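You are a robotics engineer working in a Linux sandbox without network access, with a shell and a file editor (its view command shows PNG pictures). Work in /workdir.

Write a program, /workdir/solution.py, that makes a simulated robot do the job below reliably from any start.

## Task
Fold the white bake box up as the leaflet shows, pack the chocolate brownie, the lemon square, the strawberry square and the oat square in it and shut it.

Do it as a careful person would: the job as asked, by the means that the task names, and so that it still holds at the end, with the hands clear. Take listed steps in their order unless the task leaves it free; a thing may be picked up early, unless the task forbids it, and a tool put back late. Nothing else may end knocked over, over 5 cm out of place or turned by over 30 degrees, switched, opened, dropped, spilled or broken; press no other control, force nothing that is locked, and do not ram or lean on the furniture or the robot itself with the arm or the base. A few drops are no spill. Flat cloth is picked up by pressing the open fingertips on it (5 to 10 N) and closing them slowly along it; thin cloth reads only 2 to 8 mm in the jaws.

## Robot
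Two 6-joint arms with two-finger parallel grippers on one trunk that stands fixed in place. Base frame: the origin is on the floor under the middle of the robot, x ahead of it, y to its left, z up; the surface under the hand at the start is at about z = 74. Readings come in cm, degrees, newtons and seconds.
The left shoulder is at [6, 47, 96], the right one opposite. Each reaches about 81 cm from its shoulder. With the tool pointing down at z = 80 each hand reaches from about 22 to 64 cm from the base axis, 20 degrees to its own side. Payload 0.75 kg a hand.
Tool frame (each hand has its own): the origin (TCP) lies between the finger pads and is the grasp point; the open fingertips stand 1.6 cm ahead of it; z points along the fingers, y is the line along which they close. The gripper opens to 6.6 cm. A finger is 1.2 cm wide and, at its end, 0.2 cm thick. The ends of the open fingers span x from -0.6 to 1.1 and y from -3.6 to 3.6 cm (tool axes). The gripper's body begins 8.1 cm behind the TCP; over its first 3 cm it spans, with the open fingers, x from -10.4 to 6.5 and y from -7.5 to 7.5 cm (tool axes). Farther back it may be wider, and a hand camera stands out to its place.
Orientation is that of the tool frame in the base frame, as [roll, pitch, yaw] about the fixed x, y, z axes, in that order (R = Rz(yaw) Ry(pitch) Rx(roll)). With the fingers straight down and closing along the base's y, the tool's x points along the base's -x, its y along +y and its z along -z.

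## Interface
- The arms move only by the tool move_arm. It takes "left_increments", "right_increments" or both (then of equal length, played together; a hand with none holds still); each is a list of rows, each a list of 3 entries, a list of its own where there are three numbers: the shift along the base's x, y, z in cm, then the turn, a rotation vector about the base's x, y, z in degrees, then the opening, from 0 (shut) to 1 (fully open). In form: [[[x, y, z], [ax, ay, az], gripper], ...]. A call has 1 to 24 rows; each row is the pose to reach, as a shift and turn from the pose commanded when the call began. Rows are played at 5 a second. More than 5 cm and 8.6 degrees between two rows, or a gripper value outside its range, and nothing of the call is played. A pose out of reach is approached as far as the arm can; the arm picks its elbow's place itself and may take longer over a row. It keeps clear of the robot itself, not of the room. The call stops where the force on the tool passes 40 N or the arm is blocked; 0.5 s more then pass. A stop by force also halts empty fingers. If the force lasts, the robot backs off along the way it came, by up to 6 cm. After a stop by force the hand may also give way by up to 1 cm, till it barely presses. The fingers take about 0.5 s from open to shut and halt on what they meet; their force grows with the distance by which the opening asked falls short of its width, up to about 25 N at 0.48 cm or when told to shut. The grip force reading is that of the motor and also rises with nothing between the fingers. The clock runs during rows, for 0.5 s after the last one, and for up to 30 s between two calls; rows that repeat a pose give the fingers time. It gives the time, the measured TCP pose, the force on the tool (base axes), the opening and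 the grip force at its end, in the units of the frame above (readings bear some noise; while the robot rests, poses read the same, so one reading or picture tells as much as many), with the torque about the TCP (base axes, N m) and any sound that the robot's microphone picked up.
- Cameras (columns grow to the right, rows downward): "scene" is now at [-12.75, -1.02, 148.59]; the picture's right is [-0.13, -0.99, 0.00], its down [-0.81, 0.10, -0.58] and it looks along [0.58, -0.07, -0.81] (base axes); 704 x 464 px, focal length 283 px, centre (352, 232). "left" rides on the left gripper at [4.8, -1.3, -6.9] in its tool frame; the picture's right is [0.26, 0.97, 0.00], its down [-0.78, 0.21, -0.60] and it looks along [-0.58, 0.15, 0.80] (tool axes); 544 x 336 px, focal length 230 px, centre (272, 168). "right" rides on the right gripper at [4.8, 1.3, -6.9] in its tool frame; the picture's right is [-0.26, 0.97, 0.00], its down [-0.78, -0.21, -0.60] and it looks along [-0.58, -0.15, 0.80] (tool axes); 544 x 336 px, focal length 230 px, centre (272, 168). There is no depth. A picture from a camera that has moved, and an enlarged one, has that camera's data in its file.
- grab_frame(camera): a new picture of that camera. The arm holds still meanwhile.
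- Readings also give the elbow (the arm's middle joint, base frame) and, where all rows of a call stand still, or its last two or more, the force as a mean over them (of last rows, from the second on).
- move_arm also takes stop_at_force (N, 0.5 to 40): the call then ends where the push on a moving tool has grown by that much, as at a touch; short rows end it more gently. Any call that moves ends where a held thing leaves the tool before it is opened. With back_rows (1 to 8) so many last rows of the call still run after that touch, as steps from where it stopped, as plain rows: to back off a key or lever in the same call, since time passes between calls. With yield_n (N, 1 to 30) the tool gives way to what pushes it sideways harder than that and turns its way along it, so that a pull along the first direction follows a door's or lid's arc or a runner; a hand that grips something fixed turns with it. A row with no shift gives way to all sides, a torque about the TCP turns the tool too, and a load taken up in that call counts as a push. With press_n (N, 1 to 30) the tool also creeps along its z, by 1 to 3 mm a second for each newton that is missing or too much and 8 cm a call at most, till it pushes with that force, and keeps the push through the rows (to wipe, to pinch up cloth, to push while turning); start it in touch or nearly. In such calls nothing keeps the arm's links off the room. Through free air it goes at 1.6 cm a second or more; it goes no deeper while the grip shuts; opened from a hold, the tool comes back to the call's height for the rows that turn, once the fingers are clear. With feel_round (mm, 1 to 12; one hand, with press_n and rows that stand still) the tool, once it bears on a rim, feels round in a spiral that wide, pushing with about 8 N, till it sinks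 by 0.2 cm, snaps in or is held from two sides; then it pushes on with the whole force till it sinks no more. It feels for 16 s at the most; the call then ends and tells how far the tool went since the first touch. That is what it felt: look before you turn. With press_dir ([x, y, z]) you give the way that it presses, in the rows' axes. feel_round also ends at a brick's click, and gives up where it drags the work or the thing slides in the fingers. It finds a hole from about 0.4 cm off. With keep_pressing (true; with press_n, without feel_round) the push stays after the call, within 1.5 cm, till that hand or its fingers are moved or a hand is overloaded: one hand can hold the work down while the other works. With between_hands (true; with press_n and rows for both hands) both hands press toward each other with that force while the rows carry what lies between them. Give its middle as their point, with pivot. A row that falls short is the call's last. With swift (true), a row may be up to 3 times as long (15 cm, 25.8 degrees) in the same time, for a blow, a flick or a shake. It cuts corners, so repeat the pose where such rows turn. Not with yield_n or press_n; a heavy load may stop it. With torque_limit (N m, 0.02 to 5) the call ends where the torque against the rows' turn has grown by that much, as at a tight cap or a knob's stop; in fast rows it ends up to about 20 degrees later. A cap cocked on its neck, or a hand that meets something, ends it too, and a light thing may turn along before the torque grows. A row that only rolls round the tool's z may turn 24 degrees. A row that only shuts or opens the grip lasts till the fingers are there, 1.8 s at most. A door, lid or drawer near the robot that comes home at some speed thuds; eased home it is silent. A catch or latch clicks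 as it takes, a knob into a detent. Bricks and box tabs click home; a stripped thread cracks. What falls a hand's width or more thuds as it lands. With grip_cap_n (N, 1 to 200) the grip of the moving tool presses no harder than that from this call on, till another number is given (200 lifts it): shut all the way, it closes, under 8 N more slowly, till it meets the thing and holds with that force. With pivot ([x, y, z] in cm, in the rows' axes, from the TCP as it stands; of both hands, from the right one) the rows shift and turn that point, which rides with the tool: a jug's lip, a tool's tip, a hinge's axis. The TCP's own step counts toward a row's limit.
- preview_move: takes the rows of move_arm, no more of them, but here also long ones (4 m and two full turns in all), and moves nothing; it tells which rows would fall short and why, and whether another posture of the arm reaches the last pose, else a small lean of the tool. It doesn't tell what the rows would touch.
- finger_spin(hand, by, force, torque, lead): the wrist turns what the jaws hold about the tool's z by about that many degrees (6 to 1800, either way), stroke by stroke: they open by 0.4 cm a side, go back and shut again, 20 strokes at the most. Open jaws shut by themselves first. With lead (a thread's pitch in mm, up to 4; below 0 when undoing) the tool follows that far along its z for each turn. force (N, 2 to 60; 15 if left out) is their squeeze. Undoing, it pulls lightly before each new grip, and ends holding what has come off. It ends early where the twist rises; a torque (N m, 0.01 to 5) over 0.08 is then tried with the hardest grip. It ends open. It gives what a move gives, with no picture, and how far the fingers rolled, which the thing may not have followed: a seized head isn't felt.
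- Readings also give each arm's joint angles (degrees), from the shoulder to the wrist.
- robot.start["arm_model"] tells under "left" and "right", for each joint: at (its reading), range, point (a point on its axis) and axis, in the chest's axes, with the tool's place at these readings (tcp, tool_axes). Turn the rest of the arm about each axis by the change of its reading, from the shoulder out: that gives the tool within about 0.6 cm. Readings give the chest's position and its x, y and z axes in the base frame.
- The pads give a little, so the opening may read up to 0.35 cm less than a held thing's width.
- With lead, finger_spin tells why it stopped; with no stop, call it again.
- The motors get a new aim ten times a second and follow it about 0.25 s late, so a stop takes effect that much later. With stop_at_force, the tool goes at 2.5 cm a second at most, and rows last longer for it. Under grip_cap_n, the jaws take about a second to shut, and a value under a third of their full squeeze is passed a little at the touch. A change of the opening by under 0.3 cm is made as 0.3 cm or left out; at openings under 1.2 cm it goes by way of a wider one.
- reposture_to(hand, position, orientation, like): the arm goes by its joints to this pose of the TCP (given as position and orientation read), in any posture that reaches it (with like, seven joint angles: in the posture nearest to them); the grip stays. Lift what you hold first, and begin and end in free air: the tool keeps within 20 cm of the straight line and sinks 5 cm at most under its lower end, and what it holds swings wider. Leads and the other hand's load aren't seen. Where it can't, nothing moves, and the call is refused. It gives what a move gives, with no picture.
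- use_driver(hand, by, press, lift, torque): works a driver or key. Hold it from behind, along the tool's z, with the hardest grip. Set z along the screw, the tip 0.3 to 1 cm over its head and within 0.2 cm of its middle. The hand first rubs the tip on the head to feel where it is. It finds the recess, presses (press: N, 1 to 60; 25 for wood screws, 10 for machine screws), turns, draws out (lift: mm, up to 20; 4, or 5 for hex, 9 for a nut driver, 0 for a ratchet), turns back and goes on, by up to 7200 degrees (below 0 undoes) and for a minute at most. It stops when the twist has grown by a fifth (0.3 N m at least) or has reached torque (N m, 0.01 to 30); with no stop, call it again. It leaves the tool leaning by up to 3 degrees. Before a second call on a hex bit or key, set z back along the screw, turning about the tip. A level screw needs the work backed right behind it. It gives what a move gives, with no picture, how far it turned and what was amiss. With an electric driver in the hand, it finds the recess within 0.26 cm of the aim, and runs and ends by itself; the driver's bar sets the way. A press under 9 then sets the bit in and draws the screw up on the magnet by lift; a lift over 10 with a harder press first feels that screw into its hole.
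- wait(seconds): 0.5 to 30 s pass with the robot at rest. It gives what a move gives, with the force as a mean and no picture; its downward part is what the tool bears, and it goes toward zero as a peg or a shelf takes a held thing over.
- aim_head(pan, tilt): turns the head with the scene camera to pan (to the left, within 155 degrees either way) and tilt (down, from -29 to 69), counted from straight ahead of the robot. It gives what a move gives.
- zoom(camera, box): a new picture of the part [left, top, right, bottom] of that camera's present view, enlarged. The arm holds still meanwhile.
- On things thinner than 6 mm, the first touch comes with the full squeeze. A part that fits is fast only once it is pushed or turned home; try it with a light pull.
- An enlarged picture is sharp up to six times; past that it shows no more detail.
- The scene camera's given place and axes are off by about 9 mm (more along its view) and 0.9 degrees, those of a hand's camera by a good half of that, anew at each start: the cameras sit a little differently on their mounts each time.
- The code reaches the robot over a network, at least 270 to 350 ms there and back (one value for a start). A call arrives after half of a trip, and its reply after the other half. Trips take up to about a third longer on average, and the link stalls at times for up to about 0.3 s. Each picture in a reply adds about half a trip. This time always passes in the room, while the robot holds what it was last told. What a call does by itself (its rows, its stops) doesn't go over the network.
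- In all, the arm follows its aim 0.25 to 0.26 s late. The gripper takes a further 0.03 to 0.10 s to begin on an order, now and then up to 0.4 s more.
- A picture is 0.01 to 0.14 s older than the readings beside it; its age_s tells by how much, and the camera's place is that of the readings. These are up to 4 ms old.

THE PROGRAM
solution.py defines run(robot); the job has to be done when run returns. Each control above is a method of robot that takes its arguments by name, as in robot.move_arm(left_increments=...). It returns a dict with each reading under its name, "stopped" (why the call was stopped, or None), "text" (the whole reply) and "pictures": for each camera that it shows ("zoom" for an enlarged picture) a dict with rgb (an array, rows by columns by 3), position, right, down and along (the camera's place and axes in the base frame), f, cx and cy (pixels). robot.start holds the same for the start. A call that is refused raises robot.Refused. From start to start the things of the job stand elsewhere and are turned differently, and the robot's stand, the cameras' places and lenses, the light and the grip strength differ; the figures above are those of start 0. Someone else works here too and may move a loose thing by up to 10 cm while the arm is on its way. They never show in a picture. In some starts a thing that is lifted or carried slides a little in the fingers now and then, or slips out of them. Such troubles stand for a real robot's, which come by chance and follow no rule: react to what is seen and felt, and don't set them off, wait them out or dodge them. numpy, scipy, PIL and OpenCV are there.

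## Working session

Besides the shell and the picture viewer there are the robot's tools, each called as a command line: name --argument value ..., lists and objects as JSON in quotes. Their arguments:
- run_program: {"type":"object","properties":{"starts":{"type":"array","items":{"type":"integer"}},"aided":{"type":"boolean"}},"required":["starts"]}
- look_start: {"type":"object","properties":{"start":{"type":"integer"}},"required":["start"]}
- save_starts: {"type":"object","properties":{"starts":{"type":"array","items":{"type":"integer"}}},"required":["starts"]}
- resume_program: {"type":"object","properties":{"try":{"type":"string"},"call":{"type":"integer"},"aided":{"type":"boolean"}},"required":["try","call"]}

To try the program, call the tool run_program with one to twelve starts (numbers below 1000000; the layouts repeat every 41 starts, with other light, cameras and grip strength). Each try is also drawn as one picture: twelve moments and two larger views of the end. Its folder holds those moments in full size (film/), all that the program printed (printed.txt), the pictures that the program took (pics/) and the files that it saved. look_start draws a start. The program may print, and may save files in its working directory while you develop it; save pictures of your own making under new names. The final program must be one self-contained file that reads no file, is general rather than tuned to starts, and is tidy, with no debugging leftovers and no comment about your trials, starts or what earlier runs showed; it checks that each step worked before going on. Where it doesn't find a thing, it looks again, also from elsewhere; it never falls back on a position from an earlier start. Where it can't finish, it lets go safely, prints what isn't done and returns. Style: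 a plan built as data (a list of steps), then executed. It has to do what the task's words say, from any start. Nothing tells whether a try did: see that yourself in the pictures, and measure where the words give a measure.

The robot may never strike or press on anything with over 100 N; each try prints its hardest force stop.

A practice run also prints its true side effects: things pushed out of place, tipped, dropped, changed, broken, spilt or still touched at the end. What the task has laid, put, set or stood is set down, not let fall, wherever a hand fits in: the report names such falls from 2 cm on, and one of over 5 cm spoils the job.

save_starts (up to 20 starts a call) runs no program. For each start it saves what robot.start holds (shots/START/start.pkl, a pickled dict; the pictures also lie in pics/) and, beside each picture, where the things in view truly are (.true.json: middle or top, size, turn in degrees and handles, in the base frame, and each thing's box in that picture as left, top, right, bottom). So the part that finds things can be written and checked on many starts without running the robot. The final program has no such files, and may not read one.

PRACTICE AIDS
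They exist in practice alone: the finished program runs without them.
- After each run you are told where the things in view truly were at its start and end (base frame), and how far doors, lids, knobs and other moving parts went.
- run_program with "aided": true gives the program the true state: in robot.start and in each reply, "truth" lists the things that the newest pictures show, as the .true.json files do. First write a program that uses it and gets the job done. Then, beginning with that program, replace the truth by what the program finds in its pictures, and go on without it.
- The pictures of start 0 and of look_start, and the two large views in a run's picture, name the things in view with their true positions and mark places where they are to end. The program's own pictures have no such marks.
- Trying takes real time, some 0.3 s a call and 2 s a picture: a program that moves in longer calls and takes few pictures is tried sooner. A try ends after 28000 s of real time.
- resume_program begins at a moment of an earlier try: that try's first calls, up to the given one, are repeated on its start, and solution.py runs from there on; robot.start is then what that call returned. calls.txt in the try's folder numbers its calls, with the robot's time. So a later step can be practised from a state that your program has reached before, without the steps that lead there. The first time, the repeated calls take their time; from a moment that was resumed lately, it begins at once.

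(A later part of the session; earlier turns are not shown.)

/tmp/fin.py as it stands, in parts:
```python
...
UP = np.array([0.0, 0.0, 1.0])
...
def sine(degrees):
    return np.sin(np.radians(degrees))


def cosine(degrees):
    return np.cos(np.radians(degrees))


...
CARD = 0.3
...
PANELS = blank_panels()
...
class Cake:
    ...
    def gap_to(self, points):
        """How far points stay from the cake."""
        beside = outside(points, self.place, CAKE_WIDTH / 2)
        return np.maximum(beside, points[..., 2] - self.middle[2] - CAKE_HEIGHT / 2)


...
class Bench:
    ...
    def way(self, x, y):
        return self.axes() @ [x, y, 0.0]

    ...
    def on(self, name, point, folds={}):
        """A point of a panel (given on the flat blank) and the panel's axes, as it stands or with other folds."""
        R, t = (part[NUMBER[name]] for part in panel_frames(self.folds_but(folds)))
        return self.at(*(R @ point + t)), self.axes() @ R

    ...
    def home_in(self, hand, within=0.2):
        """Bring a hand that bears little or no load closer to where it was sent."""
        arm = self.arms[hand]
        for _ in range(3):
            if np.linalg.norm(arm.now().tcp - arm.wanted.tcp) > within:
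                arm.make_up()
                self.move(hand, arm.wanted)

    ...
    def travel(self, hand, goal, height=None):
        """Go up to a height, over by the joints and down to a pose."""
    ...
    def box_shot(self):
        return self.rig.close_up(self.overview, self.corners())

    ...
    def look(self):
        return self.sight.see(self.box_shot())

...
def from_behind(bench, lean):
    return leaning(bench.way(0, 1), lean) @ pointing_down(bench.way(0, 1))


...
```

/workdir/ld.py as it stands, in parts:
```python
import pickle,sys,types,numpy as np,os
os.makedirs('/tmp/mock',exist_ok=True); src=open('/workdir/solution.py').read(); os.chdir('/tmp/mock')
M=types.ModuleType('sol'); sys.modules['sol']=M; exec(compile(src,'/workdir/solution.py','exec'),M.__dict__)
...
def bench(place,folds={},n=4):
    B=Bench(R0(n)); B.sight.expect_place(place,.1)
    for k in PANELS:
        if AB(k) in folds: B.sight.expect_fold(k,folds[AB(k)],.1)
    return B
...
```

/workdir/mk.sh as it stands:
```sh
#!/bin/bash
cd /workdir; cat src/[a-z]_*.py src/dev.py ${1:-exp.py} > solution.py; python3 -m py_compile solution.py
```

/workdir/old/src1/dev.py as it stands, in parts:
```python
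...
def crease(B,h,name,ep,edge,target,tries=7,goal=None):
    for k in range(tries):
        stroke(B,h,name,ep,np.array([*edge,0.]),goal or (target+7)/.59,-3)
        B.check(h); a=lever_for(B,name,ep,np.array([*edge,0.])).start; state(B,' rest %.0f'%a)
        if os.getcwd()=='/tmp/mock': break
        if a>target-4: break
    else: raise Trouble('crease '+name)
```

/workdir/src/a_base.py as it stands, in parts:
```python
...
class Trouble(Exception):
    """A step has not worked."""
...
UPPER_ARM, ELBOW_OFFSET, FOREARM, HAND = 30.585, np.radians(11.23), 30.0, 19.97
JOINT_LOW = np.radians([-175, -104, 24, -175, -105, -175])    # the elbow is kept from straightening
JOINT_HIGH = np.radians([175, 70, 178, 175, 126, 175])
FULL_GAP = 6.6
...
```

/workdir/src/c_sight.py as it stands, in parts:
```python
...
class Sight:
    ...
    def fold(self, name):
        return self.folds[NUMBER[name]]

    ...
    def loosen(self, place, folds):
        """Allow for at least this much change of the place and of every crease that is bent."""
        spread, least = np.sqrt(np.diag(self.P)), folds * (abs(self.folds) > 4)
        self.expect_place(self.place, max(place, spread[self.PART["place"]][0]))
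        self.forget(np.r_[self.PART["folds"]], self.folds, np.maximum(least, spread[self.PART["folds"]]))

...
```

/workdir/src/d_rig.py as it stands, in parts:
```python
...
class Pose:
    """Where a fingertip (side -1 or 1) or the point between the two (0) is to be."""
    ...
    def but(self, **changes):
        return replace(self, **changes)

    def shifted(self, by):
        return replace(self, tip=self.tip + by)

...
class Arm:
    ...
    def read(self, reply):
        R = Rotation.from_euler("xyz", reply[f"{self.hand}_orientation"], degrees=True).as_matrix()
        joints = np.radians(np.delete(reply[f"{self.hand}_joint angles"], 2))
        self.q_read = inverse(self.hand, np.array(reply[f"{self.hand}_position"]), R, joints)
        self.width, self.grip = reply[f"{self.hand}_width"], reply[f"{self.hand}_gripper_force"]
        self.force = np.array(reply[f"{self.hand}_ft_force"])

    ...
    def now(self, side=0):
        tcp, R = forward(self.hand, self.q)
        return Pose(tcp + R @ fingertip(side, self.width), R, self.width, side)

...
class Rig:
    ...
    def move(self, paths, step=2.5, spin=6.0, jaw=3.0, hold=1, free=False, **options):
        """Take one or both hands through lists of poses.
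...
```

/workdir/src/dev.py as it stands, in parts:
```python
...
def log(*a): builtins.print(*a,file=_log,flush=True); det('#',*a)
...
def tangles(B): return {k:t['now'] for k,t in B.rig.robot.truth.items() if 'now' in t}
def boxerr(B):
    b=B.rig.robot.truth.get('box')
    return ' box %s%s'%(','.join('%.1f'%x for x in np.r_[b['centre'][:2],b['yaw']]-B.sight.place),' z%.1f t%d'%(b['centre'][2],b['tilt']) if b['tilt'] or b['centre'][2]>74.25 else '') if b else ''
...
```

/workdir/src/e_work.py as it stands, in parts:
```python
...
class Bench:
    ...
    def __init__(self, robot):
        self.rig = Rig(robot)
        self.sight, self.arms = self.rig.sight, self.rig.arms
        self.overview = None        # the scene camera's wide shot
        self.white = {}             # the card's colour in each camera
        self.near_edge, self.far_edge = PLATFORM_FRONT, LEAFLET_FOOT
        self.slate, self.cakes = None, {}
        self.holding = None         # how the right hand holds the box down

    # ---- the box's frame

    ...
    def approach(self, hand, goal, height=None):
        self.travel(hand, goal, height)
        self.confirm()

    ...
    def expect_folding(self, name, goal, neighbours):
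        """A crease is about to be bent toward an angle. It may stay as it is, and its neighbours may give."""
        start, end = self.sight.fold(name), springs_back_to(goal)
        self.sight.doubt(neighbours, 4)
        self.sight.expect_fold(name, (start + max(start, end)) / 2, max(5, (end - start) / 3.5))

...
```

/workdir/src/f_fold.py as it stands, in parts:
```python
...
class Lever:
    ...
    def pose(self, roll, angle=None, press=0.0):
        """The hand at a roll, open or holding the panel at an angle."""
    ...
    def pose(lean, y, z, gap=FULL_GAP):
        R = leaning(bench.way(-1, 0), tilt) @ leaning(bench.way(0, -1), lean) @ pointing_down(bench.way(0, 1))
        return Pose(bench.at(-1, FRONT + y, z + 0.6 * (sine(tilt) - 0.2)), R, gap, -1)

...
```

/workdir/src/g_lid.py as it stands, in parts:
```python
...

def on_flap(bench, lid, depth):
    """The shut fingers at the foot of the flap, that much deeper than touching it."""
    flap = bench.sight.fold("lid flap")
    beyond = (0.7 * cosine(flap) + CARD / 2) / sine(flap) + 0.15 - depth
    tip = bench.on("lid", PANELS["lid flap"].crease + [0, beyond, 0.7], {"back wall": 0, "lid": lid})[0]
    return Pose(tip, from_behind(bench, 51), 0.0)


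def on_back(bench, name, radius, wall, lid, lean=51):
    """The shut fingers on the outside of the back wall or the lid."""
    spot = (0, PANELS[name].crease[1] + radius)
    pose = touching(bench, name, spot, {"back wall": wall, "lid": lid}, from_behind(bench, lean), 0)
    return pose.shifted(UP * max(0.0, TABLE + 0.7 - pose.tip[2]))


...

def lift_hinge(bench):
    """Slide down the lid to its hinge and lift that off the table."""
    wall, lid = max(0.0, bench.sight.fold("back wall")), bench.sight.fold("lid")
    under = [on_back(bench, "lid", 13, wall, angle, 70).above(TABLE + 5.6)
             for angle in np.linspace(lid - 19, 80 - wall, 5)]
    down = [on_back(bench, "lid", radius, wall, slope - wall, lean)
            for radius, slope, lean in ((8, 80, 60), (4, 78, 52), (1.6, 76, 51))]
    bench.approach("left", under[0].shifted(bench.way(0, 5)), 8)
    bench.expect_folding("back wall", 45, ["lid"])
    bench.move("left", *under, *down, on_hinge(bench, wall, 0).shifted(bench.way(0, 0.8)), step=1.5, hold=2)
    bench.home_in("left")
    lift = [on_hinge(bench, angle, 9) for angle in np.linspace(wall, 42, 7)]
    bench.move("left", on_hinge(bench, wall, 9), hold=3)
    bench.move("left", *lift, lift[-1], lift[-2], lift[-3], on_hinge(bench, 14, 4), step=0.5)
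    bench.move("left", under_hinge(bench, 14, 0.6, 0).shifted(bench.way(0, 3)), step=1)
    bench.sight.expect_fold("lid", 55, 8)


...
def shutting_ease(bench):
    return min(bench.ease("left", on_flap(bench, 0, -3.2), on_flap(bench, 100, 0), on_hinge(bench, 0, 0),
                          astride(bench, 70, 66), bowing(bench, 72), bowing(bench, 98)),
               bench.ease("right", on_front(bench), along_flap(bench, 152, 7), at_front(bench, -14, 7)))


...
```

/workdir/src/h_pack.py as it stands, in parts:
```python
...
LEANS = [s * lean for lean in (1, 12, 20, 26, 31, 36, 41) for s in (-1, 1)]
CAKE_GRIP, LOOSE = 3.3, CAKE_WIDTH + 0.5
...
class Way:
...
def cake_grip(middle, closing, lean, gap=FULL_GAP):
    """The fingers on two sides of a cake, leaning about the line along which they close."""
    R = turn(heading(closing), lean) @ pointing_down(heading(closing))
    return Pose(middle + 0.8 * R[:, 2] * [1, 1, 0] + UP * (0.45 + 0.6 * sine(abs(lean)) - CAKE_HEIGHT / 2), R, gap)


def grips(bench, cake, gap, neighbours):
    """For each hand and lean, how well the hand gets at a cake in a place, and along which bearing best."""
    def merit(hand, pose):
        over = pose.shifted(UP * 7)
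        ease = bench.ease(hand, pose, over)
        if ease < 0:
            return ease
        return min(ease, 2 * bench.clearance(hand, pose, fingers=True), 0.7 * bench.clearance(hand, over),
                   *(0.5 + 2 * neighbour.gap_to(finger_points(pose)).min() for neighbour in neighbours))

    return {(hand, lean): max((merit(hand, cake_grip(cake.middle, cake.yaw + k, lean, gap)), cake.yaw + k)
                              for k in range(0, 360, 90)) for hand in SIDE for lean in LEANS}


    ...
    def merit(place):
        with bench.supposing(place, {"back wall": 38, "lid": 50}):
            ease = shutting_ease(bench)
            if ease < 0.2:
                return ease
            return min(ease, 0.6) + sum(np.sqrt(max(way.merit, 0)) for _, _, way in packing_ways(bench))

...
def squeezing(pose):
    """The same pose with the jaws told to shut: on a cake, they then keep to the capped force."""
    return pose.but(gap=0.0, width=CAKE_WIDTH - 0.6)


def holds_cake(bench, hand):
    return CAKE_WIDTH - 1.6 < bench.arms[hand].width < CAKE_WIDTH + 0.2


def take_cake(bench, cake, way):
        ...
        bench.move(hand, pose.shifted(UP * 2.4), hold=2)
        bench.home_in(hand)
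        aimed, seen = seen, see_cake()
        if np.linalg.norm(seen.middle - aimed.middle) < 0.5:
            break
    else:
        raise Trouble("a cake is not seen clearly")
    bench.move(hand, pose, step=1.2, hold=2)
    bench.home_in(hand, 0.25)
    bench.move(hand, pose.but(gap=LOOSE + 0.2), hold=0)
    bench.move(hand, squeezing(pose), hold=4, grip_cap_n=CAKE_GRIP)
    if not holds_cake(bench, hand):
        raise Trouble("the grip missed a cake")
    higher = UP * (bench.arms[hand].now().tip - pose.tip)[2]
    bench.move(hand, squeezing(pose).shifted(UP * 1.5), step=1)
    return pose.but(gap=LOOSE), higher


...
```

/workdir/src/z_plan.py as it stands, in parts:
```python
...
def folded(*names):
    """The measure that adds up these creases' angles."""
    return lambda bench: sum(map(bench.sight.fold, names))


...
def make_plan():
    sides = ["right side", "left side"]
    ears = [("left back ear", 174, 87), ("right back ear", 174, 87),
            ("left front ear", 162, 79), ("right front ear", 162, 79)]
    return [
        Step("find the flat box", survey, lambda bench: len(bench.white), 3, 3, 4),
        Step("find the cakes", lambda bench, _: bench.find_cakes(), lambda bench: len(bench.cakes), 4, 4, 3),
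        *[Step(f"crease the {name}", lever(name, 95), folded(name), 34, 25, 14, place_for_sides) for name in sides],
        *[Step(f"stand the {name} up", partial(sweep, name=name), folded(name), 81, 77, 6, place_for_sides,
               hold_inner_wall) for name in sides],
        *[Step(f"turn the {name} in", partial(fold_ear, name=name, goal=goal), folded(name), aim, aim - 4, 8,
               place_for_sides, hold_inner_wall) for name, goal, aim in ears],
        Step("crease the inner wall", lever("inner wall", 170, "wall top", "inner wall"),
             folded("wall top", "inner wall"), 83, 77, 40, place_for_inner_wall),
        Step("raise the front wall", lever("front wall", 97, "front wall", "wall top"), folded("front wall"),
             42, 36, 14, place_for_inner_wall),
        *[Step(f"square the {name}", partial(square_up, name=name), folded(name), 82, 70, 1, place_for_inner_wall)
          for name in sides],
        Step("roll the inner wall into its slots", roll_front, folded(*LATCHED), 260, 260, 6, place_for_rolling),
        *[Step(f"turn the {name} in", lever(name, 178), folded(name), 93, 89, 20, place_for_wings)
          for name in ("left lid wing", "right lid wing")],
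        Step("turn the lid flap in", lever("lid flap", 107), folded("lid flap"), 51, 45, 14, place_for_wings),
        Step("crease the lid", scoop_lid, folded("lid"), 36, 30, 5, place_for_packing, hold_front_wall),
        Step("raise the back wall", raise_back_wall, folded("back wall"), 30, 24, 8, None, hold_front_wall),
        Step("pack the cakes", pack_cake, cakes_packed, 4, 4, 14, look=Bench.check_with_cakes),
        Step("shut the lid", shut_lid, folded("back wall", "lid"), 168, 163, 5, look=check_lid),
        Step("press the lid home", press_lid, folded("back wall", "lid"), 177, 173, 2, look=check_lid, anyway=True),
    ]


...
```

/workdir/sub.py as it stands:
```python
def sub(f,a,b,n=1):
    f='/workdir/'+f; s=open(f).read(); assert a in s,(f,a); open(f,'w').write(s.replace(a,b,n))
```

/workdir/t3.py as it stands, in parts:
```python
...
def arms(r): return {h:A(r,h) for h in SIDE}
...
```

resume_program --try "101_start49" --call 649 --aided true

```text
start 49: the program ran to its end; ended at 1901 s after 140 calls; force stops 1, the hardest at 47 N; side effects: bake box flap is still touched; picture: runs/104_start49/film.png
truly, at the start (base frame, cm): white bake box middle [40.4, 20.9, 74.1], turned -14.0 degrees; chocolate brownie middle [62.3, -30.2, 76.2], turned 37.0 degrees; white bake box inside top [40.4, 21.1, 74.3], turned -14.0 degrees; lemon square middle [57.0, -23.9, 76.2], turned 30.0 degrees; strawberry square middle [53.0, -16.6, 76.2], turned 36.0 degrees; oat square middle [47.8, -10.3, 76.2], turned 32.0 degrees; white bake box front wall middle [37.8, 10.1, 74.1], turned to -0.0 degrees (shut 90.0, open 0.0); white bake box wall top middle [37.1, 7.4, 74.1], turned to -0.0 degrees (shut 90.0, open 0.0); white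 bake box inner wall middle [36.5, 4.7, 74.1], turned to 0.0 degrees (shut 90.0, open 0.0); white bake box left front ear middle [27.4, 12.5, 74.1], turned to -0.0 degrees (shut 90.0, open 0.0); white bake box right front ear middle [48.1, 7.5, 74.1], turned to -0.0 degrees (shut 90.0, open 0.0); white bake box left side middle [30.1, 23.4, 74.1], turned to 0.0 degrees (shut 90.0, open 0.0); white bake box right side middle [50.7, 18.4, 74.1], turned to 0.0 degrees (shut 90.0, open 0.0); white bake box back wall middle [43.0, 31.7, 74.1], turned to -0.0 degrees (shut 90.0, open 0.0); white bake box left back ear middle [32.7, 34.2, 74.1], turned to 0.0 degrees (shut 90.0, open 0.0); white bake box right back ear middle [53.3, 29.2, 74.1], turned to 0.0 degrees (shut 90.0, open 0.0)
truly, at the end (base frame, cm): white bake box middle [32.7, 5.7, 74.2], turned 2.0 degrees; chocolate brownie middle [62.3, -30.2, 76.2], turned 37.0 degrees; white bake box inside top [32.7, 5.9, 74.4], turned 2.0 degrees; lemon square middle [57.0, -23.9, 76.2], turned 30.0 degrees; strawberry square middle [53.0, -16.6, 76.2], turned 36.0 degrees; oat square middle [47.8, -10.3, 76.2], turned 32.0 degrees; white bake box lid flap middle [31.8, 36.3, 77.1], turned to 63.0 degrees (shut 90.0, open 0.0); white bake box wall top middle [33.0, -2.6, 79.2], turned to 81.3 degrees (shut 90.0, open 0.0); white bake box front wall middle [33.0, -2.9, 76.7], turned to 89.5 degrees (shut 90.0, open 0.0); white bake box inner wall middle [33.0, -2.2, 76.8], turned to 97.8 degrees (shut 90.0, open 0.0); white bake box lid middle [32.0, 27.4, 74.8], turned to 4.5 degrees (shut 90.0, open 0.0); white bake box right lid wing middle [39.6, 27.9, 76.6], turned to 94.6 degrees (shut 90.0, open 0.0); white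 bake box left lid wing middle [24.5, 27.4, 76.7], turned to 94.4 degrees (shut 90.0, open 0.0); white bake box left side middle [24.5, 5.5, 76.8], turned to 88.9 degrees (shut 90.0, open 0.0); white bake box right side middle [40.9, 6.0, 76.6], turned to 88.9 degrees (shut 90.0, open 0.0); white bake box back wall middle [32.4, 16.9, 74.2], turned to -0.9 degrees (shut 90.0, open 0.0)
truly, parts that move: white bake box front wall turns from 90 (shut) to 0 (open) degrees: -0 at the start, -0 to 90.6 on the way, 89.5 at the end; white bake box wall top turns from 90 (shut) to 0 (open) degrees: -0 at the start, -0 to 82.8 on the way, 81.3 at the end; white bake box inner wall turns from 90 (shut) to 0 (open) degrees: 0 at the start, 0 to 97.8 on the way, 97.8 at the end; white bake box left front ear turns from 90 (shut) to 0 (open) degrees: -0 at the start, -0 to 90 on the way, 89.6 at the end; white bake box right front ear turns from 90 (shut) to 0 (open) degrees: -0 at the start, -0 to -0 on the way, -0 at the end; white bake box left side turns from 90 (shut) to 0 (open) degrees: 0 at the start, 0 to 88.9 on the way, 88.9 at the end; white bake box right side turns from 90 (shut) to 0 (open) degrees: 0 at the start, 0 to 89 on the way, 88.9 at the end; white bake box back wall turns from 90 (shut) to 0 (open) degrees: -0 at the start, -2 to 2.4 on the way, -0.9 at the end
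crease the lid: a move ended early (stopped in row 6 (left hand): the force on the tool passed its limit at 47 N (the readings are from after the stop); the commanded pose is now the measured one)
```

```bash
cd /workdir; tail -n 21 $(ls -d runs/1*_start49 | tail -1)/log.txt | cut -c1-140
```

```text
  721 see 0.98 at 31.9,2.9,2 box 0.4,-0.1,0.3
   0.15 48 0 0 0.65 F0 [-0.8  8.7 -0.6] 66.2 lid 15.0 flap 60.5 F [ 1.9 10.6  0.1]  box 0.5,-0.1,-0.7
       back 2.2 63.8
   0.15 48 0.5 0 0.65 F0 [ 2.3  5.  -2.1] 66.9 lid 14.4 flap 49.8 F [ 2.7  6.7 -2.4]  box 0.7,0.2,0.3 z75.0 t6
       back 2.5 64.2
   0.15 48 -0.5 0 0.65 F0 [ 0.3 19.   9.2] 67.0 lid 18.9 flap 50.6 F [ 2.6 15.1  0.5]  box 0.8,-0.3,0.3 z75.6 t10
       back 3.2 63.5
   0.15 48 0 0.35 0.65 F0 [ 2.7  7.  -2.5] 66.8 lid 20.2 flap 47.6 F [ 3.6  8.1 -1. ]  box 0.7,-0.1,0.3 z75.3 t7
       back 4.1 62.8
   0.15 48 0.5 0.35 0.65 F0 [ 1.6  4.1 -3.2] 66.4 lid 17.1 flap 48.3 F [ 2.9  4.6 -2.9]  box 0.7,0.2,0.3 z74.7 t3
       back 4.2 63.2
   0.15 48 0 -0.35 0.65 F0 [ 0.5 14.6 12.4] 66.5 lid 17.8 flap 50.3 F [ 4.   9.5 -1.6]  box 1.0,-0.2,0.3 z75.3 t8
       back 2.7 65.3
   0.15 51 0 0 0.65 F0 [ 0.6  8.3 -0.5] 63.9 lid 19.3 flap 45.4 F [ 2.9  8.2 -2.4]  box 0.8,-0.2,0.3 z75.3 t8
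       back 3.5 61.3
   0.15 45 0 0 0.65 F0 [ 0.5 10.2  3.6] 69.9 lid 19.1 flap 51.2 F [ 3.4  6.4 -2.1]  box 0.9,-0.1,0.3 z75.2 t7
       back 3.4 67.3
   0.15 48 -0.5 0.35 0.65 F0 [ 2.  12.1 -0.8] 66.8 lid 20.2 flap 48.8 F [ 0.8 12.8  0.5]  box 0.9,-0.4,0.3 z75.4 t8
       back 4.5 63.0
== stop 18 call 789
end call 789 t374
```

```bash
cd /workdir; head -n 14 runs/104_start49/log.txt | cut -c1-150; sed -n '8,40p' runs/104_start49/detail.txt | grep -v "^#" | cut -c1-140; grep -h "scoop" runs/102_start49/detail.txt | head -8 | cut -c1-140
```

```text
== 18 crease the lid call 651 t1
  660 see 0.98 at 32.2,4.3,3 box 0.5,-0.1,0.1 fw=89 wt=84 iw=98 lf=51 ls=89 lfe=86(90?) lbe=91 llw=96 rs=89 rfe=87(90?) rbe=91 rlw=94
  669 see 0.98 at 31.6,3.8,2 box 0.4,-0.1,-0.4
   0.15 48 0 0 0.65 F0 [ 0.7 12.3 -0.6] 66.5 lid 11.8 flap 54.6 F [ 2.8  8.6 -1.8]  box 0.5,-0.4,-0.4
       back -0.0 49.7
   0.15 48 0.5 0 0.65 F0 [ 1.2  1.7 -2.8] 61.2 lid 9.6 flap 56.4 F [ 2.7  4.9 -2.4]  box 0.6,-0.4,-0.4
       back -0.0 49.7
   0.15 48 -0.5 0 0.65 F0 [-1.1 14.7  1.1] 66.4 lid 10.6 flap 51.6 F [ 3.7  6.  -3.1]  box 0.7,-0.9,-0.4
       back 0.0 49.7
   0.15 48 0 0.35 0.65 F0 [ 3.   2.  -4.2] 62.7 lid 9.0 flap 56.5 F [ 4.   4.4 -3.9]  box 0.7,-1.0,-0.4
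       back -0.0 49.7
   0.15 48 0.5 0.35 0.65 F0 [ 3.1  1.1 -2.4] 57.1 lid 7.2 flap 56.9 F [ 2.   1.9 -4.9]  box 0.7,-1.0,-0.4
       back 0.0 49.7
  !! 712 stopped in row 6 (left hand): the force on the tool passed its limit at 47 N (the readings are from after the 
662 travel L 0.0,12.1,3.2 e 0.0,0.0,-0.1 w6.60 g0 F0,-0,2 box 0.5,-0.1,0.1 
664 slide L 0.6,12.4,0.4 e -0.1,0.1,0.1 w6.57 g0 F-2,4,20 box 1.7,0.2,3.0 
665 slide L 0.1,12.0,0.4 e 0.1,-0.0,0.1 w6.60 g0 F-1,3,17 box 1.1,-0.3,2.0 
666 slide L -0.1,12.2,8.1 e -0.1,0.1,-0.2 w6.60 g0 F0,-0,-3 box 1.0,-0.3,2.0 
668 travel L -6.9,54.1,27.1 e 0.1,0.1,0.1 w6.60 g0 F3,1,-0 box 1.0,-0.3,2.0 
671 travel R 0.0,-7.9,9.7 e 0.0,-0.0,0.1 w6.60 g0 F-3,-4,1 box 0.4,-0.1,-0.4 
673 hold_down R -0.1,-7.8,6.2 e -0.1,0.1,0.0 w6.60 g0 F-0,-1,1 box 0.4,-0.1,-0.4 
674 bear_down R -0.2,-7.9,5.5 e -0.2,-0.1,-0.1 w6.60 g0 F-1,-1,13 box 0.4,-0.1,-0.4 
675 travel L -0.1,33.6,5.9 e -0.1,-0.0,-0.0 w1.50 g0 F-0,-0,1 box 0.4,-0.1,-0.4 
676 scoop_lid L -0.0,33.6,0.9 e -0.0,-0.0,0.0 w0.00 g0 F-1,-1,1 box 0.4,-0.1,-0.4 
677 scoop_lid L 0.2,30.2,0.3 e 0.2,0.4,0.0 w0.00 g0 F1,12,-1 box 0.5,-0.1,-0.4 lf=66
678 scoop_lid L 0.2,29.1,5.8 e 0.2,0.3,-0.0 w0.00 g0 F3,8,-2 box 0.5,-0.4,-0.4 wt=83 lf=55 lid=12
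680 scoop_lid L 0.1,33.6,1.3 e 0.1,-0.0,0.3 w0.00 g0 F-2,-1,-1 box 0.5,-0.4,-0.4 fw=91 lf=50 lid=0
682 travel L -0.1,34.1,6.0 e -0.1,-0.0,0.1 w0.00 g0 F-2,-0,2 box 0.5,-0.4,-0.4 
683 scoop_lid L -0.0,34.1,1.0 e -0.0,-0.1,0.1 w0.00 g0 F-2,1,2 box 0.5,-0.4,-0.4 
684 scoop_lid L 0.1,30.4,0.5 e 0.1,0.1,0.2 w0.00 g0 F1,2,-3 box 0.5,-0.4,-0.4 lf=61
685 scoop_lid L -0.1,29.3,5.9 e -0.1,0.1,0.1 w0.00 g0 F3,5,-2 box 0.6,-0.4,-0.4 lf=56 lid=10
687 scoop_lid L 0.1,34.1,1.3 e 0.1,-0.0,0.3 w0.00 g0 F-2,-1,-1 box 0.6,-0.4,-0.4 lf=50 lid=0
689 travel L -0.0,33.1,5.9 e -0.0,-0.0,0.0 w0.00 g0 F-2,-1,2 box 0.6,-0.4,-0.4 
690 scoop_lid L -0.0,33.0,0.9 e -0.0,-0.1,0.0 w0.00 g0 F-3,-1,3 box 0.6,-0.4,-0.4 
691 scoop_lid L 0.1,29.8,0.3 e 0.1,0.6,0.0 w0.00 g0 F-0,15,1 box 0.6,-0.4,-0.4 lf=66
692 scoop_lid L 0.2,28.4,5.8 e 0.1,0.2,-0.0 w0.00 g0 F4,6,-3 box 0.7,-0.9,-0.4 fw=90 lf=52 lid=11
694 scoop_lid L 0.1,33.0,1.3 e 0.1,-0.1,0.3 w0.00 g0 F-1,-2,-0 box 0.7,-0.9,-0.4 lf=50 lid=0
696 travel L -0.0,33.6,6.3 e -0.0,-0.0,0.0 w0.00 g0 F-3,-0,2 box 0.7,-0.9,-0.4 
697 scoop_lid L 0.0,33.6,1.3 e -0.0,0.0,0.0 w0.00 g0 F-2,0,2 box 0.7,-0.9,-0.4 
698 scoop_lid L -0.0,29.8,0.7 e -0.0,0.0,0.0 w0.00 g0 F3,2,-4 box 0.7,-0.9,-0.4 lf=63
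677 scoop_lid L -0.1,33.9,0.9 e -0.1,-0.2,0.1 w0.00 g0 F-2,-1,3 box 0.5,-0.1,-0.2 
678 scoop_lid L 0.0,30.4,0.9 e 0.0,0.2,0.1 w0.00 g0 F1,8,-2 box 0.5,-0.1,-0.2 lfe=91 rfe=91 lf=69
680 scoop_lid L 0.1,30.0,3.8 e 0.1,0.2,0.0 w0.00 g0 F4,7,-4 box 0.5,-0.1,-0.2 lf=74 lid=6
682 scoop_lid L 0.1,29.2,6.5 e 0.1,0.3,0.0 w0.00 g0 F1,7,-1 box 0.5,-0.2,-0.2 lf=78 lid=12
684 scoop_lid L 0.0,27.7,9.1 e 0.0,0.1,0.1 w0.00 g0 F4,3,-2 box 0.5,-0.2,-0.2 lf=51 lid=21
686 scoop_lid L 0.0,25.9,11.5 e 0.0,0.0,0.1 w0.00 g0 F-0,3,-1 box 0.5,-0.2,-0.2 lf=50 lid=35
688 scoop_lid L -0.0,23.8,13.4 e -0.0,0.0,0.1 w0.00 g0 F-1,4,-0 box 0.5,-0.2,-0.2 lid=47
689 scoop_lid L -0.0,21.4,14.9 e -0.0,0.1,0.1 w0.00 g0 F0,2,-1 box 0.5,-0.2,-0.2 lid=58
```

```bash
cd /workdir; cat exp49.py.txt > exp.py; cat >> exp.py <<'EOF'
def on_flap2(bench, lid, depth, h, lean):
    flap = bench.sight.fold("lid flap")
    beyond = (h * cosine(flap) + CARD / 2) / sine(flap) + 0.15 - depth
    tip = bench.on("lid", PANELS["lid flap"].crease + [0, beyond, h], {"back wall": 0, "lid": lid})[0]
    return Pose(tip, from_behind(bench, lean), 0.0)
def scoop_lid(bench, attempt):
    if attempt: raise SystemExit
    h,lean,depth=.38,49,.6
    for dy,dz in [(0,0),(.5,0),(0,.3),(.5,.3),(-.4,.3),(-.4,0),(0,-.3)]:
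        P=lambda lid,d: on_flap2(bench,lid,d,h,lean).shifted(bench.way(0,dy)+UP*dz)
        before=P(0,-3.2).shifted(UP*.4)
        bench.travel("left", before.shifted(UP * 5))
        bench.sight.loosen(.8,0); bench.look()
        bench.move("left", before, hold=2)
        bench.home_in("left", 0.3)
        bench.move("left", P(0,-1.5), P(0,depth), step=.7, hold=2)
        T=tangles(bench); F0=bench.arms['left'].force; f0=T.get('lid flap')
        bench.move("left", P(10,depth),P(20,depth), step=0.6)
        bench.box_shot(); T=tangles(bench); log('  ',dy,dz,'F0',F0,f0,'lid',T.get('lid'),'flap',T.get('lid flap'),'F',bench.arms['left'].force,boxerr(bench))
        bench.move("left", P(10,depth),P(2,depth),P(2,-3.2), step=1)
    raise SystemExit
EOF
./mk.sh
```

```text
(no output)
```

resume_program --try "101_start49" --call 649 --aided true

```text
start 49: the program ran to its end; ended at 1770 s after 74 calls; force stops 0; side effects: bake box flap is still touched; picture: runs/105_start49/film.png
truly, at the start (base frame, cm): white bake box middle [40.4, 20.9, 74.1], turned -14.0 degrees; chocolate brownie middle [62.3, -30.2, 76.2], turned 37.0 degrees; white bake box inside top [40.4, 21.1, 74.3], turned -14.0 degrees; lemon square middle [57.0, -23.9, 76.2], turned 30.0 degrees; strawberry square middle [53.0, -16.6, 76.2], turned 36.0 degrees; oat square middle [47.8, -10.3, 76.2], turned 32.0 degrees; white bake box front wall middle [37.8, 10.1, 74.1], turned to -0.0 degrees (shut 90.0, open 0.0); white bake box wall top middle [37.1, 7.4, 74.1], turned to -0.0 degrees (shut 90.0, open 0.0); white bake box inner wall middle [36.5, 4.7, 74.1], turned to 0.0 degrees (shut 90.0, open 0.0); white bake box left front ear middle [27.4, 12.5, 74.1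], turned to -0.0 degrees (shut 90.0, open 0.0); white bake box right front ear middle [48.1, 7.5, 74.1], turned to -0.0 degrees (shut 90.0, open 0.0); white bake box left side middle [30.1, 23.4, 74.1], turned to 0.0 degrees (shut 90.0, open 0.0); white bake box right side middle [50.7, 18.4, 74.1], turned to 0.0 degrees (shut 90.0, open 0.0); white bake box back wall middle [43.0, 31.7, 74.1], turned to -0.0 degrees (shut 90.0, open 0.0); white bake box left back ear middle [32.7, 34.2, 74.1], turned to 0.0 degrees (shut 90.0, open 0.0); white bake box right back ear middle [53.3, 29.2, 74.1], turned to 0.0 degrees (shut 90.0, open 0.0)
truly, at the end (base frame, cm): white bake box middle [32.7, 10.9, 74.3], turned 1.0 degrees; chocolate brownie middle [62.3, -30.2, 76.2], turned 37.0 degrees; white bake box inside top [32.7, 11.1, 74.4], turned 1.0 degrees; lemon square middle [57.0, -23.9, 76.2], turned 30.0 degrees; strawberry square middle [53.0, -16.6, 76.2], turned 36.0 degrees; oat square middle [47.8, -10.3, 76.2], turned 32.0 degrees; white bake box lid flap middle [32.4, 41.6, 76.6], turned to 63.6 degrees (shut 90.0, open 0.0); white bake box wall top middle [32.8, 2.6, 79.2], turned to 82.2 degrees (shut 90.0, open 0.0); white bake box front wall middle [32.8, 2.3, 76.7], turned to 89.5 degrees (shut 90.0, open 0.0); white bake box inner wall middle [32.8, 3.0, 76.8], turned to 96.9 degrees (shut 90.0, open 0.0); white bake box lid middle [32.5, 32.7, 74.5], turned to 2.8 degrees (shut 90.0, open 0.0); white bake box right lid wing middle [40.0, 33.0, 76.3], turned to 94.6 degrees (shut 90.0, open 0.0); white bake box left lid wing middle [24.9, 32.8, 76.5], turned to 94.4 degrees (shut 90.0, open 0.0); white bake box left side middle [24.5, 10.9, 76.8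], turned to 88.9 degrees (shut 90.0, open 0.0); white bake box right side middle [40.9, 11.0, 76.7], turned to 88.9 degrees (shut 90.0, open 0.0); white bake box back wall middle [32.6, 22.1, 74.3], turned to -1.1 degrees (shut 90.0, open 0.0)
truly, parts that move: white bake box front wall turns from 90 (shut) to 0 (open) degrees: -0 at the start, -0 to 90.6 on the way, 89.5 at the end; white bake box wall top turns from 90 (shut) to 0 (open) degrees: -0 at the start, -0 to 82.2 on the way, 82.2 at the end; white bake box inner wall turns from 90 (shut) to 0 (open) degrees: 0 at the start, 0 to 96.9 on the way, 96.9 at the end; white bake box left front ear turns from 90 (shut) to 0 (open) degrees: -0 at the start, -0 to -0 on the way, -0 at the end; white bake box right front ear turns from 90 (shut) to 0 (open) degrees: -0 at the start, -0 to -0 on the way, -0 at the end; white bake box left side turns from 90 (shut) to 0 (open) degrees: 0 at the start, 0 to 88.9 on the way, 88.9 at the end; white bake box right side turns from 90 (shut) to 0 (open) degrees: 0 at the start, 0 to 88.9 on the way, 88.9 at the end; white bake box back wall turns from 90 (shut) to 0 (open) degrees: -0 at the start, -1.9 to 2 on the way, -1.1 at the end
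```

```bash
cd /workdir; tail -n 18 $(ls -d runs/1*_start49 | tail -1)/log.txt | cut -c1-130
```

```text
  660 see 0.98 at 32.3,4.4,3 box 0.5,-0.1,0.2 fw=89 wt=84 iw=98 lf=51 ls=89 lfe=86(90?) lbe=91 llw=96 rs=89 rfe=87(90?) rbe=91 rlw
  669 see 0.98 at 31.6,4.0,2 box 0.4,-0.1,-0.1
  676 see 0.98  box 0.4,-0.1,-0.1
   0 0 F0 [ 0.8  8.5 -1.9] 65.0 lid 14.3 flap 73.2 F [ 2.4  9.6 -1.4]  box 0.5,-0.2,-0.1
  683 see 0.98  box 0.5,-0.1,0.1
   0.5 0 F0 [ 1.5  1.9 -3.5] 64.0 lid 10.4 flap 61.2 F [ 1.8  6.9 -1.8]  box 0.5,-0.1,0.1
  690 see 0.98  box 0.4,-0.1,0.2
   0 0.3 F0 [ 0.2  9.9 -0.7] 72.6 lid 14.0 flap 82.4 F [ 0.5  8.9 -0.4]  box 0.4,-0.1,-0.8
  697 see 0.98  box 0.4,-0.1,0.4
   0.5 0.3 F0 [ 2.   2.  -3.1] 64.1 lid 10.6 flap 66.0 F [ 2.4  6.4 -2.2]  box 0.4,-0.1,-0.6
  704 see 0.98  box 0.4,-0.1,0.4
   -0.4 0.3 F0 [ 0.  13.5  2.7] 95.6 lid 0.0 flap 52.2 F [ 2.   0.2 -3.3]  box 0.5,-0.2,-0.6
  711 see 0.93  box 0.4,-0.1,-0.5 lf=51(39)
   -0.4 0 F0 [ 1.3 13.4 -3.9] 65.8 lid 20.3 flap 50.0 F [ 2.7 14.2  1. ]  box 0.5,-0.2,-0.5
  718 see 0.81 at 32.2,7.7,0 box 0.1,0.1,1.6 z74.7 t3 lid=11(8)
   0 -0.3 F0 [ 2.2  1.6 -0.6] 65.7 lid 7.5 flap 54.6 F [ 3.5  0.  -3.3]  box 0.9,-1.1,0.6 z74.9 t4
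== stop 18 call 723
end call 723 t229
```

```bash
cd /workdir; cat > e.py <<'EOF'
from sub import sub
s=open('src/g_lid.py').read()
a=s.index('def on_flap('); b=s.index('def on_back(')
s=s[:a]+'''def on_flap(bench, lid, beyond):
    """The shut fingers low at the foot of the flap, where they hardly bend it, or some way beyond its crease."""
    tip = bench.on("lid", PANELS["lid flap"].crease + [0, beyond, 0.28], {"back wall": 0, "lid": lid})[0]
    return Pose(tip, from_behind(bench, 49), 0.0)


'''+s[b:]
a=s.index('def scoop_lid('); b=s.index('def lift_hinge(')
s=s[:a]+'''def scoop_lid(bench, attempt):
    """Lift the lid by its flap until it is past upright, and let it back gently."""
    before = on_flap(bench, 0, 4).shifted(UP * 0.4)
    bench.approach("left", before.shifted(UP * 5))
    bench.expect_folding("lid", 100, ["back wall", "lid flap"])
    bench.move("left", before, hold=2)
    bench.home_in("left", 0.3)
    arc = [on_flap(bench, lid, (0.35, 0.7, 0.0)[attempt % 3]) for lid in (*range(0, 100, 10), *range(101, 40, -10))]
    bench.move("left", on_flap(bench, 0, 2.2), arc[0], step=0.7, hold=2)
    bench.move("left", *arc[1:4], step=0.6, hold=0)
    bench.move("left", *arc[4:], on_flap(bench, 37, 3.4), step=1.5)


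'''+s[b:]
open('src/g_lid.py','w').write(s)
sub('src/g_lid.py','on_flap(bench, 0, -3.2), on_flap(bench, 100, 0)','on_flap(bench, 0, 4), on_flap(bench, 100, 1)')
sub('src/z_plan.py','scoop_lid, folded("lid"), 36, 30, 5,','scoop_lid, folded("lid"), 36, 30, 9,')
sub('src/a_base.py','''JOINT_LOW = np.radians([-175, -104, 24, -175, -105, -175])    # the elbow is kept from straightening
JOINT_HIGH = np.radians([175, 70, 178, 175, 126, 175])''','''JOINT_LOW = np.radians([-175, -104, 24, -175, -105, -175])    # the elbow is kept from straightening
JOINT_HIGH = np.radians([175, 67, 178, 175, 126, 175])        # and the shoulder from its unsteady last degrees''')
sub('src/e_work.py','''        self.holding = None         # how the right hand holds the box down
''','''        self.holding = None         # how the right hand holds the box down
        self.failed_grips = []      # the hand, its lean and the cake's place
''')
sub('src/h_pack.py','''    return {(hand, lean): max((merit(hand, cake_grip(cake.middle, cake.yaw + k, lean, gap)), cake.yaw + k)
                              for k in range(0, 360, 90)) for hand in SIDE for lean in LEANS}
''','''    def best(hand, lean):
        failures = sum((hand, abs(lean)) == failed[:2] and cake.gap_to(failed[2]) < 0 for failed in bench.failed_grips)
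        return max((merit(hand, cake_grip(cake.middle, cake.yaw + k, lean, gap)) - 0.4 * failures, cake.yaw + k)
                   for k in range(0, 360, 90))

    return {(hand, lean): best(hand, lean) for hand in SIDE for lean in LEANS}
''')
sub('src/h_pack.py','''    bench.home_in(hand, 0.25)
    bench.move(hand, pose.but(gap=LOOSE + 0.2), hold=0)
    bench.move(hand, squeezing(pose), hold=4, grip_cap_n=CAKE_GRIP)
    if not holds_cake(bench, hand):
        raise Trouble("the grip missed a cake")
''','''    bench.home_in(hand, 0.25)
    if np.linalg.norm(bench.arms[hand].now().tip - pose.tip) < 0.9:
        bench.move(hand, pose.but(gap=LOOSE + 0.2), hold=0)
        bench.move(hand, squeezing(pose), hold=4, grip_cap_n=CAKE_GRIP)
    if not holds_cake(bench, hand):
        bench.failed_grips.append((hand, abs(way.lean), cake.middle))
        raise Trouble("the grip missed a cake")
''')
EOF
python3 e.py; : > exp.py; ./mk.sh; cat mock.py | head -70; awk 'length>120{print FILENAME": "FNR": "length}' src/[a-z]_*.py
```

```text
"""kinematic dry run of the whole plan: python3 mock.py start"""
import sys,glob,json
from ld import *
n=int(sys.argv[1]); T=layout(n); LIM={}
def flag(kind,v):
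    k=(M.DEV['k'],kind)
    if v<min(0,LIM.get(k,9)):
        fr=sys._getframe(1)
        while fr.f_code.co_name in('move','<lambda>','_','play','act','call','f','move_arm','<listcomp>'): fr=fr.f_back
        WHO[k]=fr.f_code.co_name+'<'+fr.f_back.f_code.co_name+(str(np.degrees(RB.q[kind.split()[0]]).round()) if 'joint' in kind else '')
    LIM[k]=min(LIM.get(k,9),v)
WHO={}
class Robot:
    class Refused(Exception): pass
    def __init__(s):
        s.start=pickle.load(open(f'/workdir/shots/{n}/start.pkl','rb')); s.start.pop('truth',0); S=Sight(); s.arms={h:Arm(h,S,s.start) for h in SIDE}
        s.pose={h:forward(h,a.q_read) for h,a in s.arms.items()}; s.q={h:a.q_read for h,a in s.arms.items()}; s.g={h:1 for h in SIDE}
    def reply(s):
        r=dict(stopped=None,text='time')
        for h,(p,R) in s.pose.items():
            q=s.q[h]=inverse(h,p,R,s.q[h])
            r.update({h+'_position':list(p),h+'_orientation':list(Rotation.from_matrix(R).as_euler('xyz',degrees=True)),h+'_joint angles':list(np.degrees(np.insert(q,2,0))),h+'_width':s.g[h]*6.6,h+'_gripper_force':9,h+'_ft_force':[0,0,18],h+'_torque':[0,0,0]})
        return r
    def move_arm(s,**k):
        B=M.DEV['B']
        for h in SIDE:
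            rows=k.get(h+'_increments')
            if rows:
                assert len(rows)<=24; p,R=s.pose[h]
                for d,a,g in rows:
                    s.pose[h]=(p+d,rotation(np.radians(a))@R); s.g[h]=g; q=s.q[h]=inverse(h,*s.pose[h],s.q[h])
                    flag(h+' joint',np.degrees(min(*(q-JOINT_LOW),*(JOINT_HIGH-q)))); flag(h+' reach',.05-np.linalg.norm(forward(h,q)[0]-s.pose[h][0]))
        r=s.reply()
        for h,a in B.arms.items():
            if h+'_increments' in k:
                p,R=forward(h,a.q_wanted)
                r.update({h+'_position':list(p),h+'_orientation':list(Rotation.from_matrix(R).as_euler('xyz',degrees=True)),h+'_width':a.wanted.opening})
        if k.get('grip_cap_n')==6: r['text']+='\nheard: click, click'
        return r
    def reposture_to(s,hand,position,orientation,like=None): s.pose[hand]=(np.array(position),Rotation.from_euler('xyz',orientation,degrees=True).as_matrix()); return s.reply()
    def aim_head(s,**k): return s.reply()
    def grab_frame(s,camera): return dict(text='',pictures={camera:s.start['pictures'][camera]})
    def zoom(s,camera,box): return dict(text='',pictures={'zoom':s.start['pictures']['scene']})
@patch(Arm,'command_for')
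def _(old,arm,po):
    c=old(arm,po); B=M.DEV['B']; h=arm.hand; k=M.DEV['k']
    if k>1:
        flag(h+' room',B.room(h,po)+2); flag(h+' headroom',B.headroom(h,po))
        if k not in(18,19,21): flag(h+' box',B.clearance(h,po,[M.DEV.get('moving','')]))
        a,b=(arm_spheres(x,y.q_wanted,y.wanted.opening) for x,y in B.arms.items()); flag('apart',(np.linalg.norm(a[:,None,:3]-b[:,:3],axis=2)-a[:,None,3]-b[:,3]).min())
        pts=finger_points(po); flag(h+' slate',np.maximum(outside(pts,B.slate,SLATE_HALF),pts[:,2]-75.2).min()-.2*(k!=20))
        if k!=20: flag(h+' cake',min(c.gap_to(pts).min() for c in B.cakes.values())-.5)
        if {'travel','carry'}&{sys._getframe(i).f_code.co_name for i in range(2,8)}: flag(h+' travel',B.clearance(h,po,fingers=True)-.2)
    return c
CAKES={k:Cake(np.array(T[k]['centre']),T[k]['yaw'],.8) for k in TINTS}
def survey(B,_):
    b=T['white bake box']; B.sight.expect_place([*b['centre'][:2],b['yaw']],.1); B.white=dict.fromkeys(['left','right',None]); B.overview=B.rig.shot()
    sl=T['slate board']; B.slate=np.array([*sl['centre'][:2],sl['yaw']])
    B.near_edge={3:29.5}.get(n,17); B.far_edge=max(LEAFLET_FOOT,B.corners()[:,0].max()-5)
M.survey=survey
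Bench.find_cakes=lambda B:setattr(B,'cakes',dict(CAKES))
Sight.evidence=lambda S,shot,x:np.ones(50)
Sight.block_arms=lambda S,shot:None
def look(B):
    S=B.sight
    for k,v in M.DEV.pop('ends',{}).items(): S.expect_fold(k,v,.1)
    S.expect_place(S.place,.1); S.doubt(PANELS,.1); return True
Bench.look=look
M.covered=lambda B,s:True
Bench.confirm=lambda B:None
```

```bash
cd /workdir; cp solution.py /tmp/sol_mock.py; sed 's#/workdir/solution.py#/tmp/sol_mock.py#g' ld.py > /tmp/ld.py; cp mock.py /tmp/mock_run.py; (cd /tmp; for n in $(seq 0 19); do timeout 600 python3 /tmp/mock_run.py $n 2>&1 | tail -1; done > /tmp/mock_all.txt) >/dev/null 2>&1 &
cd /workdir; cp exp49.py.txt exp.py; sed -i 's/STOP=19/STOP=99/' exp.py; ./mk.sh
```

```text
(no output)
```

resume_program --try "101_start49" --call 649 --aided true

```text
start 49: the program ran to its end; ended at 2046 s after 202 calls; force stops 0; side effects: none; picture: runs/106_start49/film.png
truly, at the start (base frame, cm): white bake box middle [40.4, 20.9, 74.1], turned -14.0 degrees; chocolate brownie middle [62.3, -30.2, 76.2], turned 37.0 degrees; white bake box inside top [40.4, 21.1, 74.3], turned -14.0 degrees; lemon square middle [57.0, -23.9, 76.2], turned 30.0 degrees; strawberry square middle [53.0, -16.6, 76.2], turned 36.0 degrees; oat square middle [47.8, -10.3, 76.2], turned 32.0 degrees; white bake box front wall middle [37.8, 10.1, 74.1], turned to -0.0 degrees (shut 90.0, open 0.0); white bake box wall top middle [37.1, 7.4, 74.1], turned to -0.0 degrees (shut 90.0, open 0.0); white bake box inner wall middle [36.5, 4.7, 74.1], turned to 0.0 degrees (shut 90.0, open 0.0); white bake box left front ear middle [27.4, 12.5, 74.1], turned to -0.0 degrees (shut 90.0, open 0.0); white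 bake box right front ear middle [48.1, 7.5, 74.1], turned to -0.0 degrees (shut 90.0, open 0.0); white bake box left side middle [30.1, 23.4, 74.1], turned to 0.0 degrees (shut 90.0, open 0.0); white bake box right side middle [50.7, 18.4, 74.1], turned to 0.0 degrees (shut 90.0, open 0.0); white bake box back wall middle [43.0, 31.7, 74.1], turned to -0.0 degrees (shut 90.0, open 0.0); white bake box left back ear middle [32.7, 34.2, 74.1], turned to 0.0 degrees (shut 90.0, open 0.0); white bake box right back ear middle [53.3, 29.2, 74.1], turned to 0.0 degrees (shut 90.0, open 0.0)
truly, at the end (base frame, cm): white bake box middle [32.5, 2.7, 74.1], turned 2.0 degrees; cutlery cup middle [47.7, -78.0, 79.0], turned -90.0 degrees
truly, parts that move: white bake box front wall turns from 90 (shut) to 0 (open) degrees: -0 at the start, -0 to 90.6 on the way, 89.5 at the end; white bake box wall top turns from 90 (shut) to 0 (open) degrees: -0 at the start, -0 to 82.2 on the way, 81.9 at the end; white bake box inner wall turns from 90 (shut) to 0 (open) degrees: 0 at the start, 0 to 97.1 on the way, 97.1 at the end; white bake box left front ear turns from 90 (shut) to 0 (open) degrees: -0 at the start, -0 to 90.9 on the way, 89.6 at the end; white bake box right front ear turns from 90 (shut) to 0 (open) degrees: -0 at the start, -0 to -0 on the way, -0 at the end; white bake box left side turns from 90 (shut) to 0 (open) degrees: 0 at the start, 0 to 89.6 on the way, 89.6 at the end; white bake box right side turns from 90 (shut) to 0 (open) degrees: 0 at the start, 0 to 89.6 on the way, 89.6 at the end; white bake box back wall turns from 90 (shut) to 0 (open) degrees: -0 at the start, -0.1 to 90.5 on the way, 87.5 at the end
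The box is folded, packed and shut.
```

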